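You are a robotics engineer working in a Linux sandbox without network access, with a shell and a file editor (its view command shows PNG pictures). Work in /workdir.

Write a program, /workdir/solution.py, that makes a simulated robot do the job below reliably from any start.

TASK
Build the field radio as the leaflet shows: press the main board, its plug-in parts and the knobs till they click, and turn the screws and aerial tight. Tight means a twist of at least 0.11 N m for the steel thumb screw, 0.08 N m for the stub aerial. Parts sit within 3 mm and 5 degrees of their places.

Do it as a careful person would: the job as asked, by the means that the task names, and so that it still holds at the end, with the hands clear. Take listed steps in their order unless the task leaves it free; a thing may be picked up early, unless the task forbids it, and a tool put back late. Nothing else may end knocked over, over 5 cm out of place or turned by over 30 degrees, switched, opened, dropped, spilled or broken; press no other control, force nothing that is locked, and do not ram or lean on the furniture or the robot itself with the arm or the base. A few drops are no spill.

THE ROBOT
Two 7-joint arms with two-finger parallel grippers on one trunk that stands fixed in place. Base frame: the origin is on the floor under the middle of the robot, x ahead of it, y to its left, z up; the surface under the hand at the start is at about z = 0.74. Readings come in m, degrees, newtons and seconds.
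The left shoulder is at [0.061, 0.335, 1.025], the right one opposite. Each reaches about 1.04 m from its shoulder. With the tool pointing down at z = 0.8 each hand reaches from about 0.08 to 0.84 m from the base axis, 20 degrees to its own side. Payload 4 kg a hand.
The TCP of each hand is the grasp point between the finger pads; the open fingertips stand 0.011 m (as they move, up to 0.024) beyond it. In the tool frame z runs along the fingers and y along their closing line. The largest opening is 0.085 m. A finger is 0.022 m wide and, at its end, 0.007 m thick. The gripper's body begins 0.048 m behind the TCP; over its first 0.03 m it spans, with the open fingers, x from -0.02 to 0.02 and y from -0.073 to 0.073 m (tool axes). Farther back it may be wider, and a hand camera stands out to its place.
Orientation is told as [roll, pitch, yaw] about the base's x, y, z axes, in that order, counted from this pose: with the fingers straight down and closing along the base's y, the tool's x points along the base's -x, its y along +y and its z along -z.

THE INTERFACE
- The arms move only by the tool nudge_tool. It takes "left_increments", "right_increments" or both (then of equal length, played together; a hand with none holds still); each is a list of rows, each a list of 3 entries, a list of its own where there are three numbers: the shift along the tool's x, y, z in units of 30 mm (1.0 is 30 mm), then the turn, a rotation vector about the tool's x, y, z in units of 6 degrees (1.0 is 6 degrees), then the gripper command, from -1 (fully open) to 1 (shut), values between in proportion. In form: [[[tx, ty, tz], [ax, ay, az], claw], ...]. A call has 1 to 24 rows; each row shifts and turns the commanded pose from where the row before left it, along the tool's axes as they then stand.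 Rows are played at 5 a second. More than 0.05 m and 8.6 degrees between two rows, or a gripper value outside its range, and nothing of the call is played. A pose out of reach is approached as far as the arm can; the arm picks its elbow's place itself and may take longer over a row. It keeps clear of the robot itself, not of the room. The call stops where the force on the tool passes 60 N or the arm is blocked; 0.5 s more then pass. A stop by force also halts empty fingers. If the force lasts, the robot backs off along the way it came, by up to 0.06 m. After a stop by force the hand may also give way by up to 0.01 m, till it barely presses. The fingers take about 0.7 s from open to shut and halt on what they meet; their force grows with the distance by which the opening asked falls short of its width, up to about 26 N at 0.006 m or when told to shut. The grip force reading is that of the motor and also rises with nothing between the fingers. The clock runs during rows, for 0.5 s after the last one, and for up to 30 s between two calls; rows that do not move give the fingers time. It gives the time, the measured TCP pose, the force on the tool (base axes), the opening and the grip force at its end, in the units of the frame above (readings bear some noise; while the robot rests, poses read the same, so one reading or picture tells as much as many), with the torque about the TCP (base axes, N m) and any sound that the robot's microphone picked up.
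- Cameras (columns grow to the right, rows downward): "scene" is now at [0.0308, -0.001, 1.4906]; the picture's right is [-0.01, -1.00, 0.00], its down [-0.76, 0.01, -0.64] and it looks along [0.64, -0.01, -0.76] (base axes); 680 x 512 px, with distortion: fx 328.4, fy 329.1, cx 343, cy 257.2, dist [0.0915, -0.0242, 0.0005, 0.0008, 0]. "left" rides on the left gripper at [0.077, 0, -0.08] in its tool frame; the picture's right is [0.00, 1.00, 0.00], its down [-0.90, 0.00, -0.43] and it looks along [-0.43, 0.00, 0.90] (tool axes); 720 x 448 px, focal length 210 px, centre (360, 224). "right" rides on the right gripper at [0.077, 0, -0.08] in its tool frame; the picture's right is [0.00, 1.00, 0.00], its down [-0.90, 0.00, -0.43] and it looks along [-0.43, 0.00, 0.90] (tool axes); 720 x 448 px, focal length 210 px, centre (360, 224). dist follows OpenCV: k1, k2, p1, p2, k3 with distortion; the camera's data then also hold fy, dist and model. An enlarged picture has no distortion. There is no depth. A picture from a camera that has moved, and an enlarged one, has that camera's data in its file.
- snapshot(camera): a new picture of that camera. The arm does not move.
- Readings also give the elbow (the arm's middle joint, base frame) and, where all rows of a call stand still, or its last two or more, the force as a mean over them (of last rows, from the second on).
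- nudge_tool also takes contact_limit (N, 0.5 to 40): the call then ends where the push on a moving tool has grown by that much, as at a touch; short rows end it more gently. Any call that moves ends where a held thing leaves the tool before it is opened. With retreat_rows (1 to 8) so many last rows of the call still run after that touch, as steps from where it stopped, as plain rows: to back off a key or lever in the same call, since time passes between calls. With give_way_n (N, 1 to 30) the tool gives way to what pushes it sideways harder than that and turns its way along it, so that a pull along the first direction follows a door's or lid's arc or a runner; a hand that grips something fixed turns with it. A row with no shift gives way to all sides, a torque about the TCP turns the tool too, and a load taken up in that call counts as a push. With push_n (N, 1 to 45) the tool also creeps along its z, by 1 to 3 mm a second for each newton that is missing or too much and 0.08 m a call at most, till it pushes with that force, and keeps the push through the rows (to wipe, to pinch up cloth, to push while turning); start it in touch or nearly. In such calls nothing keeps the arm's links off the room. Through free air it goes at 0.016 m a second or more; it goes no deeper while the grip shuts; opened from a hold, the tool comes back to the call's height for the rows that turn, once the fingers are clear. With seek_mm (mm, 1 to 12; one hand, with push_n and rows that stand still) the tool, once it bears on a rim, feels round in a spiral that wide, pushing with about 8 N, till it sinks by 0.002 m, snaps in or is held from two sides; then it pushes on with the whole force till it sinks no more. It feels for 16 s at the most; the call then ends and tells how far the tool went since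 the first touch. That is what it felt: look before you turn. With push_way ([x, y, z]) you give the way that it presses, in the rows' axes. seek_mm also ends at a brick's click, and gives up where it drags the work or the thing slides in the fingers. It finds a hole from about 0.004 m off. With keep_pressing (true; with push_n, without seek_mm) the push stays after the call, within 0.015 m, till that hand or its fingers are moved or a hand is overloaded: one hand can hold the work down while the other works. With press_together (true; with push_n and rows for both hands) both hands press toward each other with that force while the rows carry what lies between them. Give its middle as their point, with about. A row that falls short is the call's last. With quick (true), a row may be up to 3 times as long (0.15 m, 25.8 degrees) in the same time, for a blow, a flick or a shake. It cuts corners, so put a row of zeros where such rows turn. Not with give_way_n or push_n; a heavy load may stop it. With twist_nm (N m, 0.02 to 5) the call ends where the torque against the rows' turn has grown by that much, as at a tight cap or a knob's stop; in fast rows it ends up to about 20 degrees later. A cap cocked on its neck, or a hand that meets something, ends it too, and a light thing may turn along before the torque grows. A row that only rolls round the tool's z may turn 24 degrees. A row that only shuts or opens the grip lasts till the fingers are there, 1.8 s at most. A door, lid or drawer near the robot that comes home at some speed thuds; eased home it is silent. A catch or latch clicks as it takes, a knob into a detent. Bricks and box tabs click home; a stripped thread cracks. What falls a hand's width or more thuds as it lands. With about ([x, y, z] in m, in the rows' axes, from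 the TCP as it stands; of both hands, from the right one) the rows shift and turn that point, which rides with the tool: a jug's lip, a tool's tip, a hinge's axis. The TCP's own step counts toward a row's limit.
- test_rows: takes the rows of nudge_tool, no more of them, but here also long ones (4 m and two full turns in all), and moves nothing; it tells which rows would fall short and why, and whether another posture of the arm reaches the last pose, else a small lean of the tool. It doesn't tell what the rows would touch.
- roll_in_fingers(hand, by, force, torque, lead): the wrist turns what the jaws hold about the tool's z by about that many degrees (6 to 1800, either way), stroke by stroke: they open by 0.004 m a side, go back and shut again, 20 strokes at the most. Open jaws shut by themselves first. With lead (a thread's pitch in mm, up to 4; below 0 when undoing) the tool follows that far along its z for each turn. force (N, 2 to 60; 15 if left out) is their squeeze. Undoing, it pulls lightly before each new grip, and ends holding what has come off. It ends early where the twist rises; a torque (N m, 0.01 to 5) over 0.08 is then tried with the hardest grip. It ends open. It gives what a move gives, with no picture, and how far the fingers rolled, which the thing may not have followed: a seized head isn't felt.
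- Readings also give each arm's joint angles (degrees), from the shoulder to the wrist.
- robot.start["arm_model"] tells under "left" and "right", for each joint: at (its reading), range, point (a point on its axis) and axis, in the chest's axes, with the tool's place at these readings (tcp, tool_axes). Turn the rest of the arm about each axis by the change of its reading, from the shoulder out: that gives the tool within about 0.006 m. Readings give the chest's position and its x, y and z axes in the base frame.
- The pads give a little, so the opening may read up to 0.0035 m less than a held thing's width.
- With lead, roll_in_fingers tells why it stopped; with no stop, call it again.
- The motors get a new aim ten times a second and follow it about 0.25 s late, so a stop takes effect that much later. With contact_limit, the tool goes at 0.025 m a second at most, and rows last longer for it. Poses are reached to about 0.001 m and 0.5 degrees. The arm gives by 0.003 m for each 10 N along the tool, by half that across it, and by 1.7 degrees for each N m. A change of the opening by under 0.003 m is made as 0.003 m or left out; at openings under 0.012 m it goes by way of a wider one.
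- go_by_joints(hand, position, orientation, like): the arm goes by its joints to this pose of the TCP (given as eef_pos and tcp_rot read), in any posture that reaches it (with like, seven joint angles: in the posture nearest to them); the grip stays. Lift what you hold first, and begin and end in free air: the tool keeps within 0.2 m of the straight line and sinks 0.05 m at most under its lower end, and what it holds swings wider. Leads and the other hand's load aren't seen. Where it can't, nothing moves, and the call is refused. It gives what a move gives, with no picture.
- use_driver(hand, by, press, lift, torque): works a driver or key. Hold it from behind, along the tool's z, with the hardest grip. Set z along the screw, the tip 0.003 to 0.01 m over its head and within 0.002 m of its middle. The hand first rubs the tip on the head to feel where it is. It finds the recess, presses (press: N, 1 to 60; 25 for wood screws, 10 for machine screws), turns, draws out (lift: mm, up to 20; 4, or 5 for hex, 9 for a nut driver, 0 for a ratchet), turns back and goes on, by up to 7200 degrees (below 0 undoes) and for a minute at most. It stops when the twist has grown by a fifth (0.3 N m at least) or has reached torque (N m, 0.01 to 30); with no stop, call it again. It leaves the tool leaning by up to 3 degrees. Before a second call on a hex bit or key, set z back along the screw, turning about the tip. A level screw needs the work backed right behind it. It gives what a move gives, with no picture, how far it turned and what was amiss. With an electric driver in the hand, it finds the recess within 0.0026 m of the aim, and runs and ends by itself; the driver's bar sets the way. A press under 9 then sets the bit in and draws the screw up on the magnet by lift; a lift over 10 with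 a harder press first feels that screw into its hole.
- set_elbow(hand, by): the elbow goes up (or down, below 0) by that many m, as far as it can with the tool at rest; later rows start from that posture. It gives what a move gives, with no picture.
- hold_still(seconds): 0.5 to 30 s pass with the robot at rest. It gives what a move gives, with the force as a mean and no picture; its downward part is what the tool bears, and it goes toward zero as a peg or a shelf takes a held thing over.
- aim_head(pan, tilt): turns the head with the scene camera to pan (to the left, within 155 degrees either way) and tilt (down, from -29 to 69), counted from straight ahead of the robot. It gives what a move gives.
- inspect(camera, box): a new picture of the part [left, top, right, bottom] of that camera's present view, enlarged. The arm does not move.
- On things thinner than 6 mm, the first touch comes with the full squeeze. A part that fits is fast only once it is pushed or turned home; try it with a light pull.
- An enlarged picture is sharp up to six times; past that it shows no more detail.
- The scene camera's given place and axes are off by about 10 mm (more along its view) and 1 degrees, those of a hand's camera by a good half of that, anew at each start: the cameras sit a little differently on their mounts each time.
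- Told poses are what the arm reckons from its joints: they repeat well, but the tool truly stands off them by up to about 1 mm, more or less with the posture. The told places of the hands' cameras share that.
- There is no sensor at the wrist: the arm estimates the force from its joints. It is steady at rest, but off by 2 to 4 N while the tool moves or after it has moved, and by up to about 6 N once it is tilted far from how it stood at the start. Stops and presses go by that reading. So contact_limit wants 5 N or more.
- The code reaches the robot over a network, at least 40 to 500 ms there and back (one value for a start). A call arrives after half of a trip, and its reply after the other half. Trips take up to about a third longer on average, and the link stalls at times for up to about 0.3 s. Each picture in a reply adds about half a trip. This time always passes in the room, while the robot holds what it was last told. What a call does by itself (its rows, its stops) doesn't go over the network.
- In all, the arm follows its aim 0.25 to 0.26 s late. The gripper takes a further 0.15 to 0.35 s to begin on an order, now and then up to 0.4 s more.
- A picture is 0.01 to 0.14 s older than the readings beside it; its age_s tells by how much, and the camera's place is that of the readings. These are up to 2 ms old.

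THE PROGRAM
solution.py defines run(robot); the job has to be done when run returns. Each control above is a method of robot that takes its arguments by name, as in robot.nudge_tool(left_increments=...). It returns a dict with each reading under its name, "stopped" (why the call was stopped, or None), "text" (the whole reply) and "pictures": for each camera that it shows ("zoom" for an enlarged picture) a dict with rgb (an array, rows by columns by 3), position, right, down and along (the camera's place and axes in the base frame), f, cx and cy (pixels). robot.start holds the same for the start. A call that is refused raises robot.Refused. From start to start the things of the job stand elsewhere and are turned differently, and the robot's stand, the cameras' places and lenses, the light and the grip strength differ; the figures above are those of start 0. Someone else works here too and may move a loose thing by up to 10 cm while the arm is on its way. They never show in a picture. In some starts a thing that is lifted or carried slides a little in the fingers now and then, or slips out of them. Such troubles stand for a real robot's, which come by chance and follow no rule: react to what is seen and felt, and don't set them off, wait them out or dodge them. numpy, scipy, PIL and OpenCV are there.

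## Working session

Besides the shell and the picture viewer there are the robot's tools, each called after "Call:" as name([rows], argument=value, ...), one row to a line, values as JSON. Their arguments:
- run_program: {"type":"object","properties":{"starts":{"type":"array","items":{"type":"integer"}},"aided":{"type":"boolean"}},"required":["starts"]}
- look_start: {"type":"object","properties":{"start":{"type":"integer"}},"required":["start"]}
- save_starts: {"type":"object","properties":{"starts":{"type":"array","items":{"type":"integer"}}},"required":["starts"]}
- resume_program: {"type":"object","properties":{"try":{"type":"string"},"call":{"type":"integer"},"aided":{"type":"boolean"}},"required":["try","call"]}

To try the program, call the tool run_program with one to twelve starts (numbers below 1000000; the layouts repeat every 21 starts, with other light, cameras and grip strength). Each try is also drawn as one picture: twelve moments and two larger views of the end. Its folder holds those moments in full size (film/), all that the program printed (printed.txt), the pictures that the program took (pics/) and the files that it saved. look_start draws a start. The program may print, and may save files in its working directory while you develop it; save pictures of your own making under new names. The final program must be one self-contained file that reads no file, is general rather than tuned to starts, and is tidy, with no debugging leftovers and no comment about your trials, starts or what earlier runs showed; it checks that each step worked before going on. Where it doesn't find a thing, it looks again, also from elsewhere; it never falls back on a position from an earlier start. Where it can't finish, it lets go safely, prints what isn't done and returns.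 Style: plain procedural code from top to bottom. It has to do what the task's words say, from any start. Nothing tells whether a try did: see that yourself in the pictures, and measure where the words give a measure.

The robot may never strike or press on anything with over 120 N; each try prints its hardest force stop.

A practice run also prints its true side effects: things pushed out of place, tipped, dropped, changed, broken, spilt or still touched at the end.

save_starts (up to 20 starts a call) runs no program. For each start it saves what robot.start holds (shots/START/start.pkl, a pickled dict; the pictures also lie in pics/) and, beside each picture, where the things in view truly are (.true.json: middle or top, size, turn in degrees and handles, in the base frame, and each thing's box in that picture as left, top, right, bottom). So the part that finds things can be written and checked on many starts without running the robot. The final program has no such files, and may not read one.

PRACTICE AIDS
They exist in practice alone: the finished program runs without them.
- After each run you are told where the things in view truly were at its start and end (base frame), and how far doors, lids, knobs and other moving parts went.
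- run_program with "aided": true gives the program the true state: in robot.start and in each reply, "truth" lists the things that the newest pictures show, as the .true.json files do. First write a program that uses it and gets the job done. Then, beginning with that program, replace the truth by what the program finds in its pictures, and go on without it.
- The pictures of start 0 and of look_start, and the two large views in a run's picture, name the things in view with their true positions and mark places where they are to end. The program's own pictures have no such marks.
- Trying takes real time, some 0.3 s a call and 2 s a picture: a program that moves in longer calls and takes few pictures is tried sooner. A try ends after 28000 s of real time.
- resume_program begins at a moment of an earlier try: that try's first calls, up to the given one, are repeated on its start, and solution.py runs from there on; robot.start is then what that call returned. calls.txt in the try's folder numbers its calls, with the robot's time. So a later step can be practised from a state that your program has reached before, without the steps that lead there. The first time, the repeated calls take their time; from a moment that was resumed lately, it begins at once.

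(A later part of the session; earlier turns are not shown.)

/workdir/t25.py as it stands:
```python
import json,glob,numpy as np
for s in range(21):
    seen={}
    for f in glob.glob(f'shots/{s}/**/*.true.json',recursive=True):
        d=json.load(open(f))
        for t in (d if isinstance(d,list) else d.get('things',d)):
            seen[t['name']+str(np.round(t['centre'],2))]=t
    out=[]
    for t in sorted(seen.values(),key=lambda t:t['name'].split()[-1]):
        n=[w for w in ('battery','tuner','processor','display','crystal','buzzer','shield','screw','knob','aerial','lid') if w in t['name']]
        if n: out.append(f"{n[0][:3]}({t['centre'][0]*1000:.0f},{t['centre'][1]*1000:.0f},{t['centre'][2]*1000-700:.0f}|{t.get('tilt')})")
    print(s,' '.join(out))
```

```bash
cd /workdir && cat src/g_plan.py src/h_job.py
```

```text
# ---------------------------------------------------------------- planning how to take a thing to its place

# Where each thing may be pinched: the middle, the closing line, the width, and how poor a hold that is.
PINCHES = {
    'board': [((5, 0, 6), Y, 17.7, 0)],
    'lid': [((-5, 10, 30), Y, 12.2, 0)],
    'display': [((0, 0, 13), Y, 22, 0), ((0, 0, 13), X, 34, 0), ((0, 0, 7.8), Y, 28, 1.5), ((0, 0, 7.8), X, 38, 1.5)],
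    'processor': [((0, -12, 13), X, 18, 0.3), ((0, 0, 7.8), Y, 40, 1), ((0, 0, 7.8), X, 24, 1)],
    'tuner': [((0, 0, 12.5), Y, 18, 0), ((0, 0, 12.5), X, 14.7, 0), ((0, 0, 7.8), Y, 30, 1.5), ((0, 0, 7.8), X, 21, 1.5)],
    'crystal': [((0, 0, 11.5), Y, 21, 0), ((0, 0, 11.5), X, 13, 0), ((0, 0, 8), Z, 16, 2)],
    'buzzer': [((0, 0, 12.3), apply(spin(way), X), 15, 0) for way in (0, 30, 60)],
    'battery': [((0, 0, 12), Y, 48, 0), ((0, 0, 12), X, 26, 0), ((0, 0, 9), Z, 18, 0.5)],
    'shield': [((0, 0, 13), Y, 40, 0), ((0, 0, 13), X, 30, 0)],
    'screw': [((0, 0, 20), Y, 20, 0)],
    'knob': [((0, 0, 8), Y, 22.3, 0)],
    'aerial': [((0, 0, 40), Y, 14, 0)]}
STEEPEST = {'screw': 12, 'aerial': 12, 'lid': 12, 'board': 22}
TIGHT, ROOMY = 7, 14
REGRIP = 4.0


@functools.cache
def grips_of(kind):
    """Tool poses in a thing's frame that pinch it cleanly, with their widths and costs."""
    m = MODELS[kind]
    points = np.vstack([m['edges'][:, 0], m['corners']])
    pitches = np.r_[np.arange(0, 360, 10), 175, 185]
    across, depth = grid((-5, -2.5, 0, 2.5, 5), (2, 3.5, 5, 8)).T
    grips, widths, costs = [], [], []
    for middle, line, width, cost in PINCHES[kind]:
        tip = fingertip(width)
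        frames = (pose(middle) @ swing(Y, line) @ turn(np.outer(pitches, Y)))[:, None] @ spin([0, 180])
        for frame in frames.reshape(-1, 4, 4):
            tools = frame @ pose(np.c_[across, 0 * depth, depth - tip])
            x, y, z = np.moveaxis(apply(inverse(tools), points), -1, 0)
            clean = ~np.any((np.abs(x) < 12) & (z < tip + 0.8) & (np.abs(y) > width / 2 + 0.4) | (z < -45), 1)
            grips.extend(tools[clean])
            widths.extend([width] * clean.sum())
            costs.extend((cost + 0.4 * (across / 5) ** 2 + 5 / depth ** 2)[clean])
    return np.array(grips), np.array(widths), np.array(costs)


def twins_of(m, T):
    return T @ spin(np.arange(m['fold']) * 360 / m['fold'])


def ways_to_rest(kind):
    """The directions of a thing's frame that point up when it lies at rest."""
    if kind in ('screw', 'knob', 'buzzer'):
        return np.array([X, -X, Z, -Z][:2 if kind == 'screw' else 4])
    if kind in UPRIGHT:
        return Z[None]
    m = MODELS[kind]
    planes = planes_of(ConvexHull(m['corners']))
    steady = np.ones(len(planes), bool)
    for weight in m['faces'][:, 0].mean(0) + np.r_[np.eye(3), -np.eye(3)] * 1.5:
        feet = weight - (planes @ np.r_[weight, 1])[:, None] * planes[:, :3]
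        steady &= depth_in(planes, feet) > -0.01
    return -planes[steady, :3]


def resting_places(job, thing):
    """Poses on free parts of the mat, or for screws in the bar, where a thing can be put down for a new grip."""
    m, level = thing['model'], job['mat'][2, 3]
    relief = relief_of(job, thing)
    radius = np.linalg.norm(m['size'][:2]) / 2
    room = cv2.distanceTransform(np.uint8(relief < level + 1), cv2.DIST_L2, 5)
    inside = cv2.distanceTransform(np.uint8(relief > level - 1), cv2.DIST_L2, 5) > radius + 12
    merit = np.where(inside, room.clip(max=radius + 60), 0) - 0.1 * np.abs(np.arange(PLAN_SIZE[0]) + PLAN_CORNER[0] - 600)[:, None]
    spots = []
    for first in range(0, PLAN_SIZE[1], 125):
        band = merit[:, first:first + 125]
        cell = np.add(np.unravel_index(band.argmax(), band.shape), (0, first))
        if inside[tuple(cell)] and room[tuple(cell)] > radius + 12:
            spots.append(np.r_[PLAN_CORNER + cell, level])
    lying = (spin(np.arange(0, 360, 30))[:, None] @ swing(ways_to_rest(thing['kind']), Z) @ pose(-m['middle'])).reshape(-1, 4, 4)
    lying = pose(-np.outer(apply(lying, m['corners'])[..., 2].min(1), Z)) @ lying
    places = [pose(spot) @ lying for spot in spots]
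    for bar in named(job, 'bar') * (thing['kind'] == 'screw'):
        holes = [bar['pose'] @ shift(x, 0, 3) for x in BAR_HOLES]
        places += [twins_of(m, T) for T in holes if relief[cells_of(apply(T, rod(22, 0, 0)))].max() < T[2, 3] + 10]
    return np.concatenate(places) if places else np.zeros((0, 4, 4))


def leaned(hand, tools):
    """Tool poses tipped toward the shoulder as far as the arm's length demands, and by how many degrees."""
    arm = arm_of(hand, shift(z=25) @ tools)
    angle = np.degrees((np.linalg.norm(arm, axis=-1) - REACH + 2).clip(0) / WRIST * 1.1)
    return pose(tools[..., :3, 3], (turn(unit(np.cross(tools[..., :3, 2], arm)) * angle[..., None]) @ tools)[..., :3, :3]), angle


def strain(job, hand, tools):
    """How awkward these tool poses are for an arm; infinite where it can't take them."""
    lean = lean_of(tools)
    cost = (lean / 32) ** 2 + (roll_of(hand, tools) / 150) ** 4 + 0.3 * ~in_reach(hand, tools, 15)
    cost[(lean > 61) | ~in_reach(hand, tools) | ~in_reach(hand, shift(z=25) @ tools)] = np.inf
    for T in job['beyond'][hand]:
        alike = np.sum(tools[:, :3, :3] * T[:3, :3], (1, 2)) > 2.85
        cost[alike & (np.linalg.norm(tools[:, :3, 3] - T[:3, 3], axis=1) < 120)] = np.inf
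    return cost


def room_round(job, thing):
    """The relief without a thing, padded by several margins, and the thing's own."""
    relief = relief_of(job, thing)
    room = {by: padded(relief, by) for by in (1, 2, 6)}
    room['own'] = np.zeros_like(relief)
    if thing['pose'] is not None:
        np.maximum.at(room['own'], *thing['imprint'])
    return room


def crowding(room, tools, widths, picking):
    """0 where the fingers have room to spare at these poses, 1 where they just fit, infinite where they don't."""
    def clear(relief, part, spare, margin, i):
        result = np.zeros(len(tools), bool)
        for width in np.unique(widths[i]):
            j = i & (widths == width)
            result[j] = clearance(relief, apply(tools[j], gripper_points(width + spare)[part])) > margin
        return result

    fits = clear(room[1], 0, 0, 0.8, np.ones(len(tools), bool))
    fits = clear(room[6], 1, TIGHT, 4, clear(room[1], 0, TIGHT, 0.8, fits))
    roomy = clear(room[2], 0, ROOMY, 1.3, fits)
    if picking:
        roomy = clear(room['own'], 0, ROOMY, 0.5, roomy)
        fits = roomy | clear(room['own'], 0, TIGHT, 0.5, fits & ~roomy)
    return np.where(fits, 1.0 - roomy, np.inf)


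def cheapest_route(table, costs, starts, seats):
    """The (station, hand, grip) entries along the cheapest way from a start to a seat, and its cost."""
    onward = np.where(seats, 0, np.inf).astype(np.float32)
    rests = ~(starts | seats)
    for _ in range(4 if rests.any() else 1):
        finish = (table[~starts] + onward[~starts, None, None]).min(0) + costs
        onward[rests] = REGRIP + (table[rests] + finish).min((1, 2), initial=np.inf)
    total = table[starts] + finish
    station, hand, grip = np.unravel_index(total.argmin(), total.shape)
    route = [(station, hand, grip)]
    while np.isfinite(total.min()) and len(route) < 10:
        station = (table[:, hand, grip] + onward).argmin()
        route.append((station, hand, grip))
        if seats[station]:
            break
        hand, grip = np.unravel_index((table[station] + finish).argmin(), finish.shape)
        route.append((station, hand, grip))
    return route, total.min()


def plan_by(job, thing, room, rests, seats, hand):
    """The best first move of a way from where a thing is to one of the seats, resting on the way at need."""
    kind = thing['kind']
    grips, widths, costs = grips_of(kind)
    holding = thing['pose'] is None
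    if holding:
        count = len(grips) * (len(rests) > 0)
        grips = np.concatenate([inverse(job['held'][hand][1])[None], grips[:count]])
        widths, costs = np.r_[round(opening_of(job, hand)), widths[:count]], np.r_[0, costs[:count]]
    first = pose()[None] if holding else twins_of(thing['model'], thing['pose'])
    stations = np.concatenate([first, rests, seats])
    order = np.arange(len(stations))
    is_start, is_seat = order < len(first), order >= len(first) + len(rests)
    steep = stations[:, 2, :3] @ grips[:, :3, 2].T < -0.48
    steep[is_seat] &= angle_between(grips[:, :3, 2], -Z) < STEEPEST.get(kind, 60) + 8 * holding
    table = np.full((len(stations), 2, len(grips)), np.inf, np.float32)
    s, g = np.nonzero(steep)
    for h, name in enumerate(HANDS):
        tools, extra = stations[s] @ grips[g], np.zeros(len(s))
        picks = is_start[s]
        tools[picks], angle = leaned(name, tools[picks])
        extra[picks] = np.where(angle < 5, 0.6 * angle, np.inf)
        if hand:
            extra[picks] += gap(tools[picks], tool_of(job, name))[1].clip(max=90) / 90 if name == hand else 2
        table[s, h, g] = strain(job, name, tools) + extra
    checked = np.zeros(table.shape, bool)
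    if holding:
        table[:, :, 0][:, 1 - HANDS.index(hand)] = table[0] = np.inf
        table[0, HANDS.index(hand), 0] = 0
        checked[0] = True
    while True:
        route, cost = cheapest_route(table, costs, is_start, is_seat)
        if not np.isfinite(cost):
            return {'cost': np.inf}
        if all(checked[entry] for entry in route):
            break
        for s, h, g in route:
            if not checked[s, h, g]:
                alike = np.sum(grips[:, :3, :3] * grips[g, :3, :3], (1, 2)) > 2.85
                g = np.flatnonzero(alike & ~checked[s, h] & np.isfinite(table[s, h]))
                tools = leaned(HANDS[h], stations[s] @ grips[g])[0] if is_start[s] else stations[s] @ grips[g]
                table[s, h, g] += crowding(room, tools, widths[g], is_start[s])
                checked[s, h, g] = True
    (start, h, g), (end, _, _) = route[:2]
    tool = leaned(HANDS[h], stations[start] @ grips[g])[0]
    log('route', kind, round(float(cost), 1), [(HANDS[h], stations[s, :3, 3].round().tolist(), round(float(lean_of(stations[s] @ grips[g])))) for s, h, g in route]) #dev
    return {'cost': cost, 'hand': HANDS[h], 'tool': tool, 'grip': grips[g], 'width': widths[g], 'goal': stations[end], 'seated': is_seat[end],
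            'spare': ROOMY if crowding(room, tool[None], widths[g, None], True)[0] == 0 else TIGHT}


def plan_for(job, thing, seats, hand=None):
    """How to go on with a thing that lies loose or is held by the hand."""
    room = room_round(job, thing)
    plan = plan_by(job, thing, room, np.zeros((0, 4, 4)), seats, hand)
    if plan['cost'] > REGRIP + 4:
        plan = plan_by(job, thing, room, resting_places(job, thing), seats, hand)
    if not np.isfinite(plan['cost']):
        raise Trouble(f"there is no way to bring the {thing['kind']} to its place")
    return plan


# ---------------------------------------------------------------- looking closely

def stereo_views(job, hand, tool, points):
    """Two near views of the points from different sides, with the hand turned as it is at the tool pose."""
    target = points.mean(0)
    offsets = grid(span(100, 25), span(100, 25), (40, 60, 80, 105, 130))
    tools = pose(offsets) @ tool
    cameras = tools @ job['lens'][hand]['told']
    across, down, ahead = apply(inverse(cameras), target).T
    sights = cameras[:, :3, 3] - target
    hidden = clearance(job['padded relief'], target + sights[:, None] * np.linspace(0.35, 1, 12)[:, None]) < 0
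    cost = (np.linalg.norm(sights, axis=1) / 80 + (angle_between(sights, Z) - 40).clip(0) / 15 + np.linalg.norm(offsets, axis=1) / 200
            + 10 * (np.abs(across / ahead) - 0.7).clip(0) + 10 * (np.abs(down / ahead + 0.35) - 0.3).clip(0) + 2 * hidden)
    usable = np.flatnonzero(in_reach(hand, tools, 2) & (headroom(job, hand, tools) > 15))
    if len(usable) < 2:
        job['beyond'][hand].append(tool)
        raise Trouble(f'the {hand} hand finds no room to look')
    pairs = cost[usable, None] + 1.2 * cost[usable] - angle_between(sights[usable, None], sights[usable]).clip(max=28) / 6
    views = []
    for i in np.unravel_index(pairs.argmin(), pairs.shape):
        travel(job, hand, tools[usable[i]])
        views.append(picture(job, hand, points))
    return views


def round_about(point, width):
    return point + box(width, width, -width / 4, width / 4)


def look_closely(job, hand, thing, tool):
    """Measures where a loose thing lies, and finds it anew if it has gone."""
    kind, middle = thing['kind'], middle_of(thing)
    take_turn(job, hand)
    set_claw(job, hand, 85)
    views = stereo_views(job, hand, tool, round_about(middle, thing['model']['size'].max() + 25))
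    T, score = fit_at(job, views, kind, middle)
    keep('close', views, kind=kind, T=T, score=score, before=thing['pose']) #dev
    log('close', kind, round(score), None if T is None else np.round(gap(T, thing['pose']), 1)) #dev
    if score > 0.5 * CLEAR[kind]:
        put(thing, T)
        update_relief(job)
        return
    put(thing, None)
    look_again(job, [middle[1]])
    raise Trouble(f'the {kind} was not where it had been')


def measure_held(job, hand, views):
    """Finds how the thing sits between the fingers."""
    thing, held = job['held'][hand]
    m = thing['model']
    views = [{**view, 'pose': inverse(view['tool']) @ view['pose'], 'mask': 0 * view['mask']} for view in views]
    pinch = fingertip(opening_of(job, hand)) * Z - 5 * Z
    poses = about(turn(grid(span(5, 5), span(20, 4), span(5, 5))), pinch) @ held
    rough = best_of(views, m, poses, grid(span(5, 1), [0], span(5, 1)), 0.6, 4, 1)
    fits = np.array([refine(views, m, T, (1, 0.5, 1, 3, 6, 3), (1.2, 0.8, 0.5, 0.4)) for T in [held, *rough]])
    merit = np.array([support(views, m, T, 0.4) for T in fits])
    best = (merit + 0.04 * (np.arange(len(fits)) == 0)).argmax()
    keep('held', views, kind=thing['kind'], T=fits[best], before=held, fits=fits) #dev
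    log('held', thing['kind'], merit.round(2), six_of(fits[best] @ inverse(held), apply(held, m['middle']))) #dev
    job['held'][hand] = thing, fits[best]


def measure_radio(job, base, views):
    """Finds anew where a part of the radio stands, and moves all that is fitted along with it."""
    for view in views:
        mask_fingers(view)
        for thing in standing(job, base, *named(job, 'case')):
            if thing['done'] and thing['pose'][2, 3] > base['pose'][2, 3]:
                blank(view, thing['model']['solids'], thing['pose'])
        if view['load']:
            blank(view, view['load'][0]['model']['solids'], view['tool'] @ view['load'][1], 4)
    T, score = home_in(views, base['model'], base['pose'], 7)
    T = refine(views, base['model'], T, (1, 1, 1, 0.3, 0.3, 0.5), (0.6, 0.4))
    keep('radio', views, kind=base['kind'], T=T, before=base['pose']) #dev
    log('radio', base['kind'], round(score), round(support(views, base['model'], T), 2), six_of(T @ inverse(base['pose']), base['pose'][:3, 3])) #dev
    change = T @ inverse(base['pose'])
    for thing in standing(job):
        if thing['done']:
            put(thing, change @ thing['pose'])
    update_relief(job)


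# ---------------------------------------------------------------- taking and putting down

def lower(job, hand, tool, limit=10):
    """Goes straight down to a pose, the last part of the way ready to stop at a touch; tells how far it fell short."""
    above = shift(z=20) @ tool
    if tool_of(job, hand)[2, 3] > above[2, 3] + 1:
        travel(job, hand, above)
        move(job, hand, above)
    move(job, hand, tool, 4, contact_limit=limit)
    return tool_of(job, hand)[2, 3] - tool[2, 3]


def rise(job, hand, height):
    move(job, hand, drawn_in(hand, (shift(z=height) @ tool_of(job, hand))[None])[0], 15)


def pick_up(job, thing, seats):
    """Takes hold of a thing with a grip that serves to bring it nearer to a seat; gives the hand."""
    plan = plan_for(job, thing, seats)
    for _ in range(3):
        hand = plan['hand']
        look_closely(job, hand, thing, plan['tool'])
        plan = plan_for(job, thing, seats, hand)
        if plan['hand'] == hand and gap(plan['tool'], tool_of(job, hand))[1] < 40:
            break
    hand = plan['hand']
    take_turn(job, hand)
    set_claw(job, hand, plan['width'] + plan['spare'])
    short = lower(job, hand, plan['tool'])
    if short < 2:
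        grip(job, hand, 0)
    log('pick', thing['kind'], hand, 'short', round(short, 1), 'width', plan['width'], opening_of(job, hand), 'lean', lean_of(plan['tool']).round()) #dev
    if short >= 2 or abs(opening_of(job, hand) - plan['width']) > 3:
        grip(job, hand, plan['width'] + plan['spare'])
        rise(job, hand, 40)
        raise Trouble(f"the fingers missed the {thing['kind']}")
    job['held'][hand] = thing, inverse(plan['grip'])
    put(thing, None)
    update_relief(job)
    rise(job, hand, 35)
    measure_held(job, hand, [picture(job, hand, held_points(job, hand))])
    return hand


def held_points(job, hand):
    thing, held = job['held'][hand]
    return round_about(apply(tool_of(job, hand) @ held, thing['model']['middle']), thing['model']['size'].max() + 8)


def let_go(job, hand):
    thing, held = job['held'][hand]
    T = tool_of(job, hand) @ held
    grip(job, hand, opening_of(job, hand) + TIGHT)
    job['held'][hand] = None
    put(thing, T)
    update_relief(job)
    rise(job, hand, 40)


def line_up(job, hand, base, seat, measure):
    """Holds the thing just above a seat, which is given in the frame of its base; gives the tool's pose when it is home."""
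    thing = job['held'][hand][0]

    def home():
        return base['pose'] @ seat @ inverse(job['held'][hand][1])

    points = round_about(apply(base['pose'] @ seat, np.zeros(3)), max(90, thing['model']['size'].max() + 50))
    views = stereo_views(job, hand, home(), points)
    measure(job, base, views)
    lift = 5 - clearance(padded(relief_of(job), 2), apply(base['pose'] @ seat, thing['model']['edges'][:, 0]))
    travel(job, hand, shift(z=lift) @ home())
    views.append(picture(job, hand, points))
    measure(job, base, views)
    measure_held(job, hand, [picture(job, hand, held_points(job, hand))])
    move(job, hand, shift(z=lift) @ home())
    return home()


def measure_bar(job, bar, views):
    for view in views:
        blank(view, view['load'][0]['model']['solids'], view['tool'] @ view['load'][1], 4)
    T, score = home_in(views, bar['model'], bar['pose'], 7)
    keep('bar', views, kind='bar', T=T, before=bar['pose']) #dev
    log('bar', round(score), six_of(T @ inverse(bar['pose']), bar['pose'][:3, 3])) #dev
    put(bar, T)


def set_down(job, hand, place):
    """Puts the held thing on the mat, or a screw into the bar."""
    thing, held = job['held'][hand]
    if thing['kind'] == 'screw' and place[2, 2] > 0.9:
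        bar = named(job, 'bar')[0]
        short = lower(job, hand, line_up(job, hand, bar, inverse(bar['pose']) @ place, measure_bar), 6)
        log('in bar, short', round(short, 1)) #dev
        if short > 4:
            press(job, hand, 8, seek_mm=3)
    else:
        travel(job, hand, shift(z=25) @ place @ inverse(held))
        measure_held(job, hand, [picture(job, hand, held_points(job, hand))])
        short = lower(job, hand, shift(z=-2) @ place @ inverse(job['held'][hand][1]), 5)
        log('set down, short', round(short, 1)) #dev
    let_go(job, hand)


def press(job, hand, force, rows=8, **options):
    """Pushes straight down."""
    return stay(job, hand, rows, push_n=force, push_way=(-tool_of(job, hand)[2, :3]).tolist(), **options)


def fetch(job, thing, seats):
    """Gets a thing into a hand with a grip that suits one of the seats; gives the hand and that seat."""
    for _ in range(6):
        hand = pick_up(job, thing, seats)
        plan = plan_for(job, thing, seats, hand)
        if plan['seated']:
            return hand, plan['goal']
        set_down(job, hand, plan['goal'])
    raise Trouble(f"the {thing['kind']} found no good grip")


# ---------------------------------------------------------------- the leaflet's steps

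# For each part: what it is fitted to, and where.
SEATS = {'board': ('case', [shift(*BOARD_AT, 9)]),
         'display': ('board', [shift(56, 0, 2.6)]), 'processor': ('board', [shift(-18, 0, 2.6)]), 'tuner': ('board', [shift(-52, 0, 2.6)]),
         'crystal': ('board', [shift(5, 0, 2.6)]), 'buzzer': ('board', [shift(25, 0, 2.6)]),
         'battery': ('case', [shift(*BAY_AT, 3)]), 'shield': ('board', [shift(-52, 0, 1.6)]),
         'lid': ('case', [shift(z=32)]),
         'screw': ('lid', [shift(x, y, -2) for x, y in CORNERS]),
         'knob': ('lid', [shift(x, y, 7.5) for x, y in SHAFTS]),
         'aerial': ('lid', [shift(*STUD_AT, 10)])}
```

```bash
cd /workdir && cat devhooks.py dev.py build.py ed.py t23.py lg.sh rd.py; ls runs | tail -20; ls
```

```text
# DEV HOOKS
import pickle, os, time
np.set_printoptions(precision=2, suppress=True, linewidth=200)
DEV = {'calls': 0, 'n': 0, 'time': 0, 'truth': {}, 'cpu': time.process_time(), 'wall': time.time()}
START = int(os.getcwd().split('start')[-1].split('_')[0]) if 'start' in os.getcwd() else -1
def log(*a):
    with open('log.txt', 'a') as f: print(f"[{DEV['calls']} {DEV['time']:.0f}s w{time.time() - DEV['wall']:.0f}]", *a, file=f)
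def six_of(D, at):
    return np.r_[apply(D, at) - at, rotvec_of(D)].round(1)
def keep(tag, views, **data):
    DEV['n'] += 1
    os.makedirs('k', exist_ok=True)
    vs = [{**{a: b for a, b in v.items() if a not in ('image', 'rgb', 'colours', 'around', 'mask', 'load')}, 'png': cv2.imencode('.png', v['rgb'], [cv2.IMWRITE_PNG_COMPRESSION, 1])[1],
           'mask': cv2.imencode('.png', v['mask'])[1], 'load': v['load'] and (v['load'][0]['kind'], v['load'][1])} for v in views]
    pickle.dump(dict(views=vs, truth=DEV['truth'], **data), open(f"k/{DEV['calls']:04d}_{tag}_{data.get('kind', '')}.pkl", 'wb'))
def trace(job, name, arguments, reply):
    DEV['calls'] += 1
    DEV['time'] = reply.get('time', DEV['time'])
    for t in reply.get('truth', []): DEV['truth'][t['name']] = t
    options = {k: v for k, v in arguments.items() if not k.endswith('increments') and k != 'push_way'}
    with open('texts.txt', 'a') as f: print(DEV['calls'], name, options, reply['text'], file=f)
    if name in ('inspect', 'snapshot'): return
    if name == 'test_rows':
        if 'every row' not in reply['text']: log('test_rows', reply['text'][:300].replace('\n', ' '))
        return
    extra = [l for l in reply['text'].split('\n') if not re.match(r'(time|left_|right_|chest|head pan|truth)', l)]
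    if options or reply['stopped'] or 'sound' in reply['text']:
        hand = arguments.get('hand') or ('left' if 'left_increments' in arguments else 'right')
        log(' ', name, options, 'z', round(tool_of(job, hand)[2, 3], 1), 'F', force_of(job, hand), 'w', round(opening_of(job, hand), 1), '|', ' '.join(extra)[:400])
def truth_of(word):
    return [(t['name'], np.round(np.array(t['centre']) * 1000).tolist(), t.get('yaw'), t.get('tilt')) for t in DEV['truth'].values() if word in t['name']]
def checkpoint(job, tag=''):
    things = [{k: v for k, v in t.items() if k not in ('model', 'imprint')} for t in job['things']]
    held = {h: v and ([t is v[0] for t in job['things']].index(True), v[1]) for h, v in job['held'].items()}
    state = {k: v for k, v in job.items() if k not in ('robot', 'now', 'things', 'padded relief', 'held', 'dbg', 'ground', 'bench')}
    import zlib
    pickle.dump((state, things, held, DEV['calls'], zlib.compress(pickle.dumps((job['ground'], job['bench'])), 1)), open(f"ck_{DEV['calls']:04d}.pkl", 'wb'))
    log('CHECKPOINT', tag, 'cpu', round(time.process_time() - DEV['cpu']))
def restore(robot, path):
    import zlib
    job, things, held, DEV['calls'], blob = pickle.load(open(path, 'rb'))
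    job['ground'], job['bench'] = pickle.loads(zlib.decompress(blob))
    job.update(robot=robot, now=robot and robot.start, things=[{**t, **new_thing(t['kind'], t['pose']), 'done': t['done']} for t in things])
    job['held'] = {h: v and (job['things'][v[0]], v[1]) for h, v in held.items()}
    update_relief(job)
    return job
import glob,pickle,numpy as np,cv2
np.set_printoptions(precision=2,suppress=True,linewidth=170)
def keep(*a,**k): pass
def log(*a): print(*a)
for _f in sorted(glob.glob('/workdir/src/[a-h]_*.py')): exec(compile(open(_f).read(),_f,'exec'))
from mont import mont
def mkview(p,D=np.eye(4)):
    A=np.stack([p['right'],p['down'],p['along']],1);u,_,vt=np.linalg.svd(A)
    told=pose(np.array(p['position'])*1000,u@vt)
    return dict(told=told,pose=told@D,f=p['f'],centre=np.array([p['cx'],p['cy']])+OFF,rgb=p['rgb'],image=cv2.GaussianBlur(p['rgb'].astype(np.float32),(0,0),0.8),hand=p.get('hand'))
OFF=-0.5
def overlay(view,items,k=1,crop=None):
    im=cv2.resize(view['rgb'],None,fx=k,fy=k,interpolation=cv2.INTER_CUBIC)
    allp=[]
    for n,(m,T) in enumerate(items):
        i=visible_edges(m,apply(inverse(T),view['pose'][:3,3]))
        uv=(project(view,apply(T,m['edges'][i,0]))+0.5)*k-0.5; allp.append(uv)
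        for u,v in uv:
            if abs(u)<1e4 and abs(v)<1e4: cv2.circle(im,(int(round(u*4)),int(round(v*4))),3,[(255,0,255),(0,255,0),(255,255,0),(0,255,255)][n%4],-1,cv2.LINE_AA,2)
    if crop:
        c=(allp[0].min(0)+allp[0].max(0))/2
        im=cv2.getRectSubPix(im,(crop,crop),(float(np.clip(round(c[0]),0,im.shape[1]-1))+0.5*(crop%2==0),float(np.clip(round(c[1]),0,im.shape[0]-1))+0.5*(crop%2==0)))
    return im
def dims(obs,m,reaches=(0.8,0.5),label=None):
    """obs: list of (view,T,others). prints per-solid corrections"""
    for k,s in enumerate(m['solids']):
        for part in ('hull','hollow'):
            if s[part] is None: continue
            pts=s[part].points;lo,hi=pts.min(0),pts.max(0);c=(lo+hi)/2;sz=np.maximum(hi-lo,1e-3)
            own=(m['edge_owner']==k)
            n_out=len(edge_samples(s['hull'],m['spacing']));idx=np.flatnonzero(own)
            idx=idx[:n_out] if part=='hull' else idx[n_out:]
            x=np.zeros(7)
            def deform(x):
                mm=dict(m);e=m['edges'].copy();q=(e[idx,0]-c)/sz
                e[idx,0]+=np.c_[x[0]+q[:,0]*(x[2]+x[6]*q[:,1]),x[1]+q[:,1]*x[3],x[4]*(0.5-q[:,2])+x[5]*(0.5+q[:,2])]
                mm['edges']=e;return mm
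            ms=[match_edges(v,m,T,reaches[0],o) for v,T,o in obs]
            def err(x):
                mm=deform(x);return np.concatenate([edge_errors(v,mm,T,a)[np.isin(a['index'],idx)] for (v,T,o),a in zip(obs,ms) if a])
            w0=np.concatenate([a['weight'][np.isin(a['index'],idx)] for a in ms if a])
            if len(w0)<5: continue
            e=err(x);J=np.stack([(err(d*0.01)-e)/0.01 for d in np.eye(7)],1)
            for wd in (0.8,0.5,0.3,0.2,0.15,0.15):
                w=w0/(1+((e+J@x)/wd)**2)**2
                H=J.T@(J*w[:,None])+np.eye(7)*0.05
                x=-np.linalg.solve(H,J.T@(w*e))
            sd=0.15*np.sqrt(np.diag(np.linalg.inv(H)))
            val=[c[0]+x[0],c[1]+x[1],sz[0]+x[2],sz[1]+x[3],lo[2]+x[4],hi[2]+x[5],x[6]]
            print(f"{k:2d} {s['material']:7s}{part:7s} n={w.sum():5.0f} "+' '.join(f"{n}={v:7.2f}{'?' if d>0.15 else ' '}({dv:+.2f})" for n,v,dv,d in zip(('x','y','w','d','z0','z1','tap'),val,x,sd)))
def calib(views,objs,reaches=(6,4,3,2,1.4,1,0.7,0.5),D0=None,spreadobj=(10,10,10,3,3,3)):
    """views: list of (view,objindex); objs: list of [m,T]; one camera"""
    D0=np.eye(4) if D0 is None else D0
    def scene(x):
        D=D0@step_of(x[:6]);Ts=[T@step_of(x[6+6*i:12+6*i]) for i,(m,T) in enumerate(objs)]
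        return [(dict(v,pose=v['told']@D),objs[i][0],Ts[i],()) for v,i in views]
    x=adjust(scene,np.array([5,5,5,1,1,1]+list(spreadobj)*len(objs),float),reaches)
    return D0@step_of(x[:6]),[T@step_of(x[6+6*i:12+6*i]) for i,(m,T) in enumerate(objs)]
def six(T): return np.r_[T[:3,3],rotvec_of(T)]
def tri(obs,T=np.eye(4)):
    A=np.zeros((3,3));b=np.zeros(3)
    for v,uv in obs:
        d=unit(v['pose'][:3,:3]@np.r_[(np.array(uv)-v['centre'])/v['f'],1]);P=np.eye(3)-np.outer(d,d);A+=P;b+=P@v['pose'][:3,3]
    p=np.linalg.solve(A,b);return apply(inverse(T),p),np.array([np.linalg.norm(project(v,p)-uv) for v,uv in obs]).max()
def onplane(v,uv,z,T=np.eye(4)):
    C=inverse(T)@v['pose'];d=C[:3,:3]@np.r_[(np.array(uv)-v['centre'])/v['f'],1];return C[:3,3]+d*(z-C[2,3])/d[2]
def load(run):
    d=pickle.load(open(f'/workdir/runs/{run}/survey.pkl','rb'))
    for v in d['views']:
        v['rgb']=cv2.imdecode(v.pop('png'),1);v['image']=cv2.GaussianBlur(v['rgb'].astype(np.float32),(0,0),0.8)
    return d
def prep(d):
    cast={h:mat_tint(np.vstack([v['rgb'] for v in d['views'] if v['hand']==h and v['tag']=='start'])) for h in('left','right')}
    for v in d['views']:
        ray=v['pose'][:3,:3]@np.r_[(np.array(v['rgb'].shape[1::-1])/2-v['centre'])/v['f'],1]
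        v['scale']=v['f']/((760-v['pose'][2,3])/ray[2]) if v['tag']!='pads' else v['f']/110
        v['cast']=cast[v['hand']];v['around']=surroundings(v['rgb'],v['scale']);remask(v)
    return d
def remask(v):
    v['mask']=np.zeros(v['rgb'].shape[:2],np.uint8);blank(v,pad_solids(v['opening'])+finger_solids(v['opening']),v['tool'],v['f']/50)
import os
RUNS=['010_start0']+sorted([os.path.basename(os.path.dirname(f)) for f in glob.glob('/workdir/runs/011_*/survey.pkl')],key=lambda r:int(r[9:]))+['010_start2','010_start11']
NAMES={'battery':'battery','lid':'lid','board':'main board','tuner':'tuner','processor':'processor','display':'display','crystal':'crystal','buzzer':'buzzer','shield':'shield','screw':'screw','knob':'knob','aerial':'aerial'}
def loadcal(r):
    d=load(r);cal=pickle.load(open('/workdir/cal.pkl','rb'))[r]
    for v in d['views']: v['pose']=v['told']@cal[v['hand']][0]
    prep(d)
    d['case']={h:cal[h][1] for h in cal}
    d['things']=[(k,np.array(t['centre'])*1000,t) for t in d['truth'] for k,n in NAMES.items() if n in t['name']]
    return d
def crop(v,m,T,size=60,px=200,draw=True):
    c=project(v,apply(T,m['middle']));k=px/(size*v['f']/np.linalg.norm(apply(T,m['middle'])-v['pose'][:3,3]))
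    M=np.array([[k,0,px/2-k*c[0]],[0,k,px/2-k*c[1]]]);im=cv2.warpAffine(v['rgb'],M,(px,px),flags=cv2.INTER_CUBIC)
    if draw:
        i=visible_edges(m,apply(inverse(T),v['pose'][:3,3]))
        for u in (project(v,apply(T,m['edges'][i,0]))-c)*k+px/2: cv2.circle(im,(int(round(u[0]*4)),int(round(u[1]*4))),2,(255,0,255),-1,cv2.LINE_AA,2)
    return im
def loadk(path):
    d=pickle.load(open(path,'rb'))
    for v in d['views']:
        v['rgb']=cv2.imdecode(v.pop('png'),1);v['mask']=cv2.imdecode(v['mask'],0)
        v['image']=cv2.GaussianBlur(v['rgb'].astype(np.float32),(0,0),0.8);v['around']=surroundings(v['rgb'],v['scale'])
        if v.get('load'): v['load']=({'kind':v['load'][0],'model':MODELS[v['load'][0]]},v['load'][1])
    return d
def six_of(D, at):
    return np.r_[apply(D, at) - at, rotvec_of(D)].round(1)
def save(name,ims,cols=2):
    h=max(i.shape[0] for i in ims);w=max(i.shape[1] for i in ims);rows=-(-len(ims)//cols)
    out=np.zeros((h*rows,w*cols,3),np.uint8)
    for n,i in enumerate(ims): out[n//cols*h:n//cols*h+i.shape[0],n%cols*w:n%cols*w+i.shape[1]]=i
    cv2.imwrite(f'/workdir/v/{name}.png',out[...,::-1])
def label(im,text,y=14):
    im=np.ascontiguousarray(im);cv2.putText(im,text,(3,y),0,0.42,(0,0,0),3);cv2.putText(im,text,(3,y),0,0.42,(255,255,0),1);return im
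def shade(v,im):
    im=im.copy();im[v['mask']>0]=im[v['mask']>0]*0.6+np.array([60,0,0]);return im
def restore(path):
    import zlib
    job, things, held, _, blob = pickle.load(open(path, 'rb'))
    job['ground'], job['bench'] = pickle.loads(zlib.decompress(blob))
    job.update(things=[{**t, **new_thing(t['kind'], t['pose']), 'done': t['done']} for t in things])
    job['held'] = {h: v and (job['things'][v[0]], v[1]) for h, v in held.items()}
    update_relief(job)
    return job
def relief_image(job):
    r=relief_of(job);im=cv2.applyColorMap(np.uint8((r-735).clip(0,63)*4),cv2.COLORMAP_TURBO)[...,::-1]
    return im[100:800,100:1650][::-1,::-1]
def reframe(views):
    """old saved views -> new convention; needs all views of a run"""
    for h in HANDS:
        vs=[v for v in views if v['hand']==h and 'told' in v]
        if not vs: continue
        off=np.median([(v['told']@inverse(MOUNT))[:3,3]-v['tool'][:3,3] for v in vs],0)
        for v in vs:
            v['tool']=pose(-off)@v.pop('told')@inverse(MOUNT);v['pose']=v['tool']@MOUNT
    return views
import glob,sys,re
src=''.join(open(f).read() for f in sorted(glob.glob('/workdir/src/[a-z]_*.py')))
if len(sys.argv)>1 and sys.argv[1]=='final':
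    src=''.join(l for l in src.splitlines(True) if not l.rstrip().endswith('#dev'))
else:
    src+=open('/workdir/devhooks.py').read()+''.join('\n\n'+open(f).read() for f in sys.argv[1:])
open('/workdir/solution.py','w').write(src)
compile(src,'solution.py','exec')
class F:
    def __init__(s,name): s.p='/workdir/src/'+name+'.py'; s.t=open(s.p).read()
    def __enter__(s): return s
    def __exit__(s,*e):
        if e[0] is None: open(s.p,'w').write(s.t)
    def rep(s,a,b):
        assert s.t.count(a)==1,(s.t.count(a),a)
        s.t=s.t.replace(a,b)
    def cut(s,a,b,new):
        """replace from the start of a up to the start of b (None: the end)"""
        assert s.t.count(a)==1,(s.t.count(a),a)
        i=s.t.index(a);j=len(s.t) if b is None else s.t.index(b,i+1)
        s.t=s.t[:i]+new+s.t[j:]
    def fn(s,name,new):
        """replace a whole top-level function"""
        import re
        m=re.search(r'^def '+name+r'\(.*?(?=\n\n\n|\Z)',s.t,re.S|re.M);assert m,name
        tail='\n' if m.end()==len(s.t) else ''
        s.t=s.t[:m.start()]+new.strip('\n')+tail+s.t[m.end():] if new else s.t[:m.start()]+s.t[m.end():].lstrip('\n')
from dev import *
import time,sys,dev
res=pickle.load(open('loc.pkl','rb'))
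dev.log=lambda *a: LOG.append(a)
for r in [RUNS[int(i)] for i in sys.argv[1:]] or RUNS:
    things=res[r][2];cal=pickle.load(open('cal.pkl','rb'))[r]
    job={'things':[new_thing(k,T) for k,T in things],'held':dict.fromkeys(HANDS),'beyond':{h:[] for h in HANDS}}
    C=named(job,'case')[0]['pose'];mat=shift(*(C@shift(0,-20,0))[:3,3])@spin(-90);job['mat']=mat
    g=np.full(PLAN_SIZE,mat[2,3]-12,np.float32);c,h=imprint(MODELS['mat'],mat);g[c]=h;job['ground']=g
    out=[]
    for kind,(base,seats) in SEATS.items():
        seats=list(seats)
        for th in named(job,kind):
            B=named(job,base)[0]['pose'];S=np.concatenate([twins_of(th['model'],B@s) for s in seats]);LOG=[];t0=time.time()
            try:
                p=plan_for(job,th,S);rt=LOG[-1][3]
                out.append(f"{kind}:{p['cost']:.1f}"+''.join(f"{'/' if i%2==0 else '>'}{x[0][0] if i%2==0 else ''}{x[2]}" for i,x in enumerate(rt))+f"({time.time()-t0:.0f}s)")
                i=np.argmin([np.linalg.norm((B@s)[:3,3]-rt[-1][1]) for s in seats])
            except Trouble as e: out.append(f"{kind}:FAIL({time.time()-t0:.0f}s)@{middle_of(th).round()}");i=0
            put(th,B@seats.pop(i))
    print(r,' '.join(out),flush=True)
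#!/bin/bash
# lg.sh run [from] [to] [pattern]
grep -v '^  File\|^    \|^Traceback\|^$' /workdir/runs/$1/log.txt | sed -E "s/(left|right) joints allow a turn about the tool's z of: \[[^]]*\]//g; s/: the force on the tool changed by as much as was asked; the commanded pose now lies on the row's line, as far along as the tool got//; s/nudge_tool //; s/([0-9]\.[0-9]{2})[0-9]+/\1/g; s/\.0,/,/g; s/\.0\]/]/g; s/'//g; s/  +/ /g" | awk -v a=${2:-0} -v b=${3:-99999} '{n=substr($1,2)+0; if(substr($1,1,1)!="[") n=last; last=n; if(n>=a&&n<=b) print}' | grep -E "${4:-.}" | cut -c1-${W:-260}
import sys,re
import numpy as np
run,a,b=sys.argv[1],int(sys.argv[2]),int(sys.argv[3])
for blk in re.split(r'\n(?=\d+ \w+ \{)',open(f'runs/{run}/texts.txt').read()):
    n=int(blk.split()[0])
    if not a<=n<=b: continue
    head=blk.split('}')[0]+'}'
    if 'left_eef_pos' not in blk: print(head[:60]); continue
    d={k:eval(v) for k,v in re.findall(r'^(\w[\w ]+): (\[[^\n]*\]|[-\d.]+)$',blk,re.M)}
    h=sys.argv[4]
    extra=' '.join(l for l in blk.split('}',1)[1].split('\n') if not re.match(r'\s*(time|left_|right_|chest|head pan|truth|left joints|right joints)',l))
    print(head[:70],np.round(np.array(d[h+'_eef_pos'])*1000,1),d[h+'_tcp_rot'],'F',d[h+'_contact_force'],'M',d[h+'_wrist_torque'],'w',round(d[h+'_gripper_width']*1000,1),extra[:150])
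011_start1
011_start10
011_start12
011_start13
011_start14
011_start3
011_start4
011_start5
011_start6
011_start7
011_start8
011_start9
012_start13
012_start4
012_start5
012_start9
013_start13
013_start4
013_start5
013_start9
Ds.pkl
base.py
best2.pkl
build.py
cal.pkl
colours.pkl
dev.py
devhooks.py
e1.py
e2.py
e3.py
e4.py
ed.py
exp_base.py
fits.pkl
geo.py
joints.pkl
lg.sh
loc.pkl
mont.py
pics
rd.py
ref.pkl
runs
sh.py
sheet.py
shots
sight.pkl
sight2.pkl
solution.py
src
src_bak1
src_bak2
start0
t1.py
t10.py
t11.py
t12.py
t13.py
t14.py
t15.py
t16.py
t17.out
t17.py
t18.py
t19.py
t2.py
t20.py
t21.py
t22.py
t23.py
t24.py
t25.py
t26.py
t27.py
t28.py
t29.py
t3.py
t30.py
t31.py
t32.py
t33.py
t34.py
t35.py
t36.py
t37.py
t38.py
t39.py
t4.py
t40.py
t41.py
t42.py
t43.py
t5.py
t6.py
t7.py
t8.py
t9.py
tex.pkl
tools_truth.py
v
```

```bash
cd /workdir && wc -l e*.py && cat e3.py && cat e4.py && python t25.py | cut -c1-260
```

```text
   66 e1.py
   31 e2.py
   43 e3.py
   23 e4.py
   19 ed.py
   52 exp_base.py
  234 total
import traceback
def show(job, hand, word):
    call(job, 'snapshot', camera=hand); log('TRUTH', truth_of(word))
def step(job, kind, seat_list):
    base = named(job, SEATS[kind][0])[0]
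    thing = [t for t in named(job, kind) if not t['done'] and t['pose'] is not None][0]
    seats = np.concatenate([twins_of(thing['model'], base['pose'] @ s) for s in seat_list])
    hand, goal = fetch(job, thing, seats)
    seat = inverse(base['pose']) @ goal
    seat_list.pop(int(np.argmin([gap(seat, s)[0] for s in seat_list])))
    home = line_up(job, hand, base, seat, measure_radio)
    checkpoint(job, kind + ' lined up ' + hand); log('home', home[:3, 3], 'lean', lean_of(home), 'base', base['pose'][:3, 3]); job['home'] = home
    show(job, hand, kind)
    log('SHORT', lower(job, hand, home, 6))
    if kind in ('screw', 'aerial'):
        press(job, hand, 5); log('SHORT', tool_of(job, hand)[2, 3] - home[2, 3])
        show(job, hand, kind)
        for _ in range(3):
            r = call(job, 'roll_in_fingers', hand=hand, by=1080, torque=0.15, lead=1.0)
            log('SHORT', tool_of(job, hand)[2, 3] - home[2, 3]); show(job, hand, kind)
            if 'twist' in r['text']: break
        job['claw'][hand] = 1 - opening_of(job, hand) / 42.5
    else:
        for force in (10, 18, 26, 34):
            r = press(job, hand, force); log('SHORT', tool_of(job, hand)[2, 3] - home[2, 3])
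            if 'click' in r['text']: break
    let_go(job, hand)
    put(thing, base['pose'] @ seat); thing['done'] = True; update_relief(job)
    picture(job, hand, round_about(middle_of(thing), 70)); show(job, hand, kind)
    checkpoint(job, kind + ' done')
def run(robot):
    job = new_job(robot)
    for t in robot.start.get('truth', []): DEV['truth'][t['name']] = t
    survey(job)
    log([(t['kind'], middle_of(t).round().tolist(), round(t.get('score', 0))) for t in job['things']], [six_of(job['lens'][h]['error'], np.zeros(3)) for h in HANDS])
    checkpoint(job, 'survey')
    order = ['board', 'display', 'processor', 'tuner', 'buzzer', 'crystal', 'battery', 'shield'] if START in (4, 5) else ['lid', 'screw', 'screw', 'knob', 'aerial']
    free = {k: list(v[1]) for k, v in SEATS.items()}
    for kind in order:
        try: step(job, kind, free[kind])
        except Exception:
            log('FAILED', kind, traceback.format_exc()[-700:])
            if kind in ('board', 'lid') or any(job['held'].values()): return
def run(robot):
    job = restore(robot, sorted(__import__('glob').glob(f'/workdir/runs/012_start{START}/ck_*'))[0]); DEV['calls'] = 0
    job['claw'] = dict.fromkeys(HANDS, -1.0)
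    for t in robot.start.get('truth', []): DEV['truth'][t['name']] = t
    case = named(job, 'case')[0]['pose']; rng = np.random.default_rng(START)
    points = apply(case, box(230, 130, 0, 40))
    for hand in HANDS:
        views = []
        for n, roll in enumerate([-130, -130, -90, -90, -45, -45, 0, 0, 45, 45, 90, 90, 130, 130]):
            eyes = [(case[:3, 3] + np.r_[rng.uniform(-200, 60), rng.uniform(-130, 130), rng.uniform(150, 230)], 0) for _ in range(4)]
            try: v = look(job, hand, eyes, points, roll)
            except Trouble as e: log(e); continue
            if not v: continue
            v['joints'] = job['now'][f'{hand}_joint angles']; v['tag'] = 'moved'; views.append(v)
            if n % 3 == 0:
                call(job, 'hold_still', seconds=1.0)
                v = picture(job, hand, points); v['tag'] = 'still'; v['joints'] = job['now'][f'{hand}_joint angles']; views.append(v)
        v = picture(job, hand, apply(tool_of(job, hand), box(30, 110, -35, 20))); v['tag'] = 'pads'; views.append(v)
        for w in (40, 20, 0):
            grip(job, hand, w)
            v = picture(job, hand, apply(tool_of(job, hand), box(30, w + 25, -35, 25))); v['tag'] = 'pads'; views.append(v)
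        keep('cal' + hand, views, case=case, lens=job['lens'][hand])
    log('wall', time.time() - DEV['wall'])
0 bat(553,93,61|0) buz(884,-241,49|180) cry(562,-67,58|90) kno(596,-164,61|0) kno(494,-248,51|90) kno(823,-376,61|0) lid(770,300,80|0) tun(753,-176,60|0) pro(643,-312,60|0) dis(690,-422,51|13) scr(575,-109,62|90) scr(535,-173,62|90) scr(625,-385,62|90) scr(740
1 aer(680,-360,99|0) bat(583,332,61|0) cry(543,24,58|90) kno(613,-183,61|0) kno(593,-105,61|0) kno(717,-170,61|0) lid(770,300,80|0) tun(556,-58,60|0) pro(811,-93,60|0) dis(841,-329,61|0) scr(567,-165,67|0) scr(519,-204,62|90) scr(731,-387,62|90) scr(587,-280,6
2 bat(596,136,61|0) buz(613,-238,61|0) cry(724,-269,58|90) kno(653,-43,61|0) kno(531,-69,61|0) kno(488,29,51|90) lid(770,400,80|0) tun(896,-112,48|180) pro(616,-291,60|0) dis(755,-195,61|0) scr(570,-9,62|90) scr(540,-149,62|90) scr(615,81,62|90) scr(768,-19,62
3 bat(536,385,61|0) buz(583,122,61|0) cry(575,-264,58|90) kno(533,-1,61|0) kno(516,-74,61|0) kno(777,-285,61|0) lid(770,400,80|0) tun(630,-198,60|0) pro(669,-41,60|0) dis(522,-215,61|0) scr(614,-120,62|90) scr(661,-82,62|90) scr(801,-84,65|105) scr(846,-235,62
4 bat(509,320,59|24) buz(604,-417,49|180) cry(611,97,58|90) kno(551,-62,61|0) kno(637,-196,61|0) kno(835,-133,61|0) lid(770,350,80|0) tun(727,-103,60|0) pro(869,-279,50|22) dis(760,-321,61|0) scr(542,-167,62|90) scr(662,-114,62|90) scr(493,-45,48|65) scr(846,-
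5 bat(568,398,61|0) buz(696,-225,61|0) cry(501,-186,49|56) kno(635,-135,61|0) kno(591,-125,61|0) kno(760,-123,61|0) lid(770,400,80|0) tun(806,51,60|0) pro(804,151,60|0) dis(636,-272,61|0) scr(513,-40,62|90) scr(559,-6,62|90) scr(586,88,62|90) scr(716,-319,53|1
6 bat(570,434,61|0) buz(807,-115,61|0) cry(775,-195,58|90) kno(654,29,61|0) kno(624,-15,61|0) kno(608,105,61|0) lid(770,450,80|0) tun(799,22,60|0) pro(640,-157,60|0) dis(717,-277,50|27) scr(553,18,62|90) scr(590,-92,62|90) scr(526,-143,62|90) scr(639,-220,62|9
7 bat(570,108,61|0) buz(801,-228,61|0) cry(527,10,58|90) kno(640,-182,61|0) kno(495,-181,51|90) kno(817,-355,61|0) lid(770,350,80|0) tun(595,-229,60|0) pro(741,-189,63|18) dis(714,-100,61|0) scr(507,-10,48|64) scr(592,-134,62|90) scr(664,-278,62|90) scr(726,-3
8 bat(587,177,61|0) buz(834,-16,61|0) cry(825,28,58|90) kno(611,-100,61|0) kno(526,-108,61|0) kno(683,-267,61|0) lid(770,350,80|0) tun(599,5,60|0) pro(768,-268,61|23) dis(635,-300,61|0) scr(543,-197,62|90) scr(662,-193,62|90) scr(721,-221,64|103) scr(557,-324,
9 bat(569,337,61|0) buz(678,-298,61|0) cry(891,-406,46|90) kno(659,-259,61|0) kno(526,-173,61|0) kno(565,-47,61|0) lid(770,300,80|0) tun(608,-316,60|0) pro(848,-334,60|0) dis(747,-209,61|0) scr(653,-188,62|90) scr(605,-182,62|90) scr(711,-123,62|90) scr(738,-2
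10 bat(516,374,61|0) buz(599,-147,61|0) cry(732,76,58|90) kno(659,57,61|0) kno(609,-47,61|0) kno(781,-223,49|0) lid(770,500,80|0) tun(497,-73,48|0) pro(684,-78,60|0) dis(784,55,61|33) scr(527,1,62|90) scr(600,91,62|90) scr(664,-19,62|90) scr(827,-192,62|90) sh
11 bat(490,169,53|90) buz(532,-157,61|0) cry(738,-179,58|90) kno(518,91,61|0) kno(543,37,61|0) kno(483,-231,49|180) lid(770,500,80|0) tun(622,-207,60|0) pro(788,-145,62|26) dis(825,107,61|0) scr(591,-14,62|90) scr(544,-6,62|90) scr(582,113,62|90) scr(723,-128,
12 bat(561,36,61|0) buz(652,-247,61|0) cry(517,-345,58|90) kno(490,-176,51|88) kno(610,-161,61|0) kno(815,19,61|0) lid(770,350,80|0) tun(835,-331,60|0) pro(846,-193,60|0) dis(780,-322,61|0) scr(582,-73,62|90) scr(641,-116,62|90) scr(729,-158,62|90) scr(722,-30
13 bat(536,199,61|0) buz(568,34,61|0) cry(552,69,58|90) kno(653,-158,61|0) kno(520,-180,61|0) kno(587,-345,61|0) lid(770,350,80|0) tun(802,129,60|0) pro(519,-328,60|0) dis(801,6,61|0) scr(600,-124,62|90) scr(616,-51,62|90) scr(816,-249,62|90) scr(662,-244,62|9
14 bat(561,390,61|0) buz(839,-61,61|0) cry(649,-161,58|90) kno(632,-112,61|0) kno(601,-56,61|0) kno(639,-256,61|0) lid(770,400,80|0) tun(586,201,60|0) pro(820,-114,62|14) dis(747,-134,62|39) scr(548,-147,65|104) scr(566,-13,62|90) scr(535,159,62|90) scr(802,-2
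15 aer(680,-360,99|0) bat(559,-48,61|0) buz(751,-272,61|0) kno(564,-107,61|0) kno(648,-158,61|0) kno(497,-342,51|90) lid(770,300,80|0) tun(553,16,60|0) pro(836,-245,60|0) dis(603,-428,49|32) scr(530,-170,62|90) scr(530,-246,62|90) scr(711,-373,62|90) scr(733,-
16 bat(561,39,61|0) buz(667,-82,61|0) cry(603,158,58|90) kno(649,-20,61|0) kno(503,-35,51|90) kno(732,-46,61|0) lid(770,400,80|0) tun(799,46,60|0) pro(842,-155,60|0) dis(699,-188,61|32) scr(521,-104,62|90) scr(573,-26,62|90) scr(567,113,62|90) scr(633,-223,62|
17 bat(503,32,57|20) buz(850,-183,61|0) cry(744,-111,58|90) kno(643,-65,61|0) kno(602,-84,61|0) kno(516,-201,61|0) lid(770,400,80|0) tun(707,-147,61|29) pro(724,-308,60|0) dis(798,-272,61|0) scr(575,-15,62|90) scr(539,-76,62|90) scr(593,-210,62|90) scr(601,-29
18 bat(517,437,61|0) buz(549,115,61|0) cry(539,157,58|90) kno(484,39,49|180) kno(604,-38,61|0) kno(745,-89,61|0) lid(770,500,80|0) tun(757,-205,60|0) pro(824,247,60|0) dis(841,-171,61|0) scr(651,27,62|90) scr(581,61,62|90) scr(561,212,62|90) scr(493,-77,52|180
19 bat(575,353,61|0) buz(523,-257,61|0) cry(854,-127,58|90) kno(621,-60,61|0) kno(610,-139,61|0) kno(834,49,61|0) lid(770,400,80|0) tun(777,-284,60|0) pro(848,-265,60|0) dis(607,-297,61|0) scr(518,-135,62|90) scr(638,-18,62|90) scr(703,-374,50|90) scr(549,62,6
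20 
```

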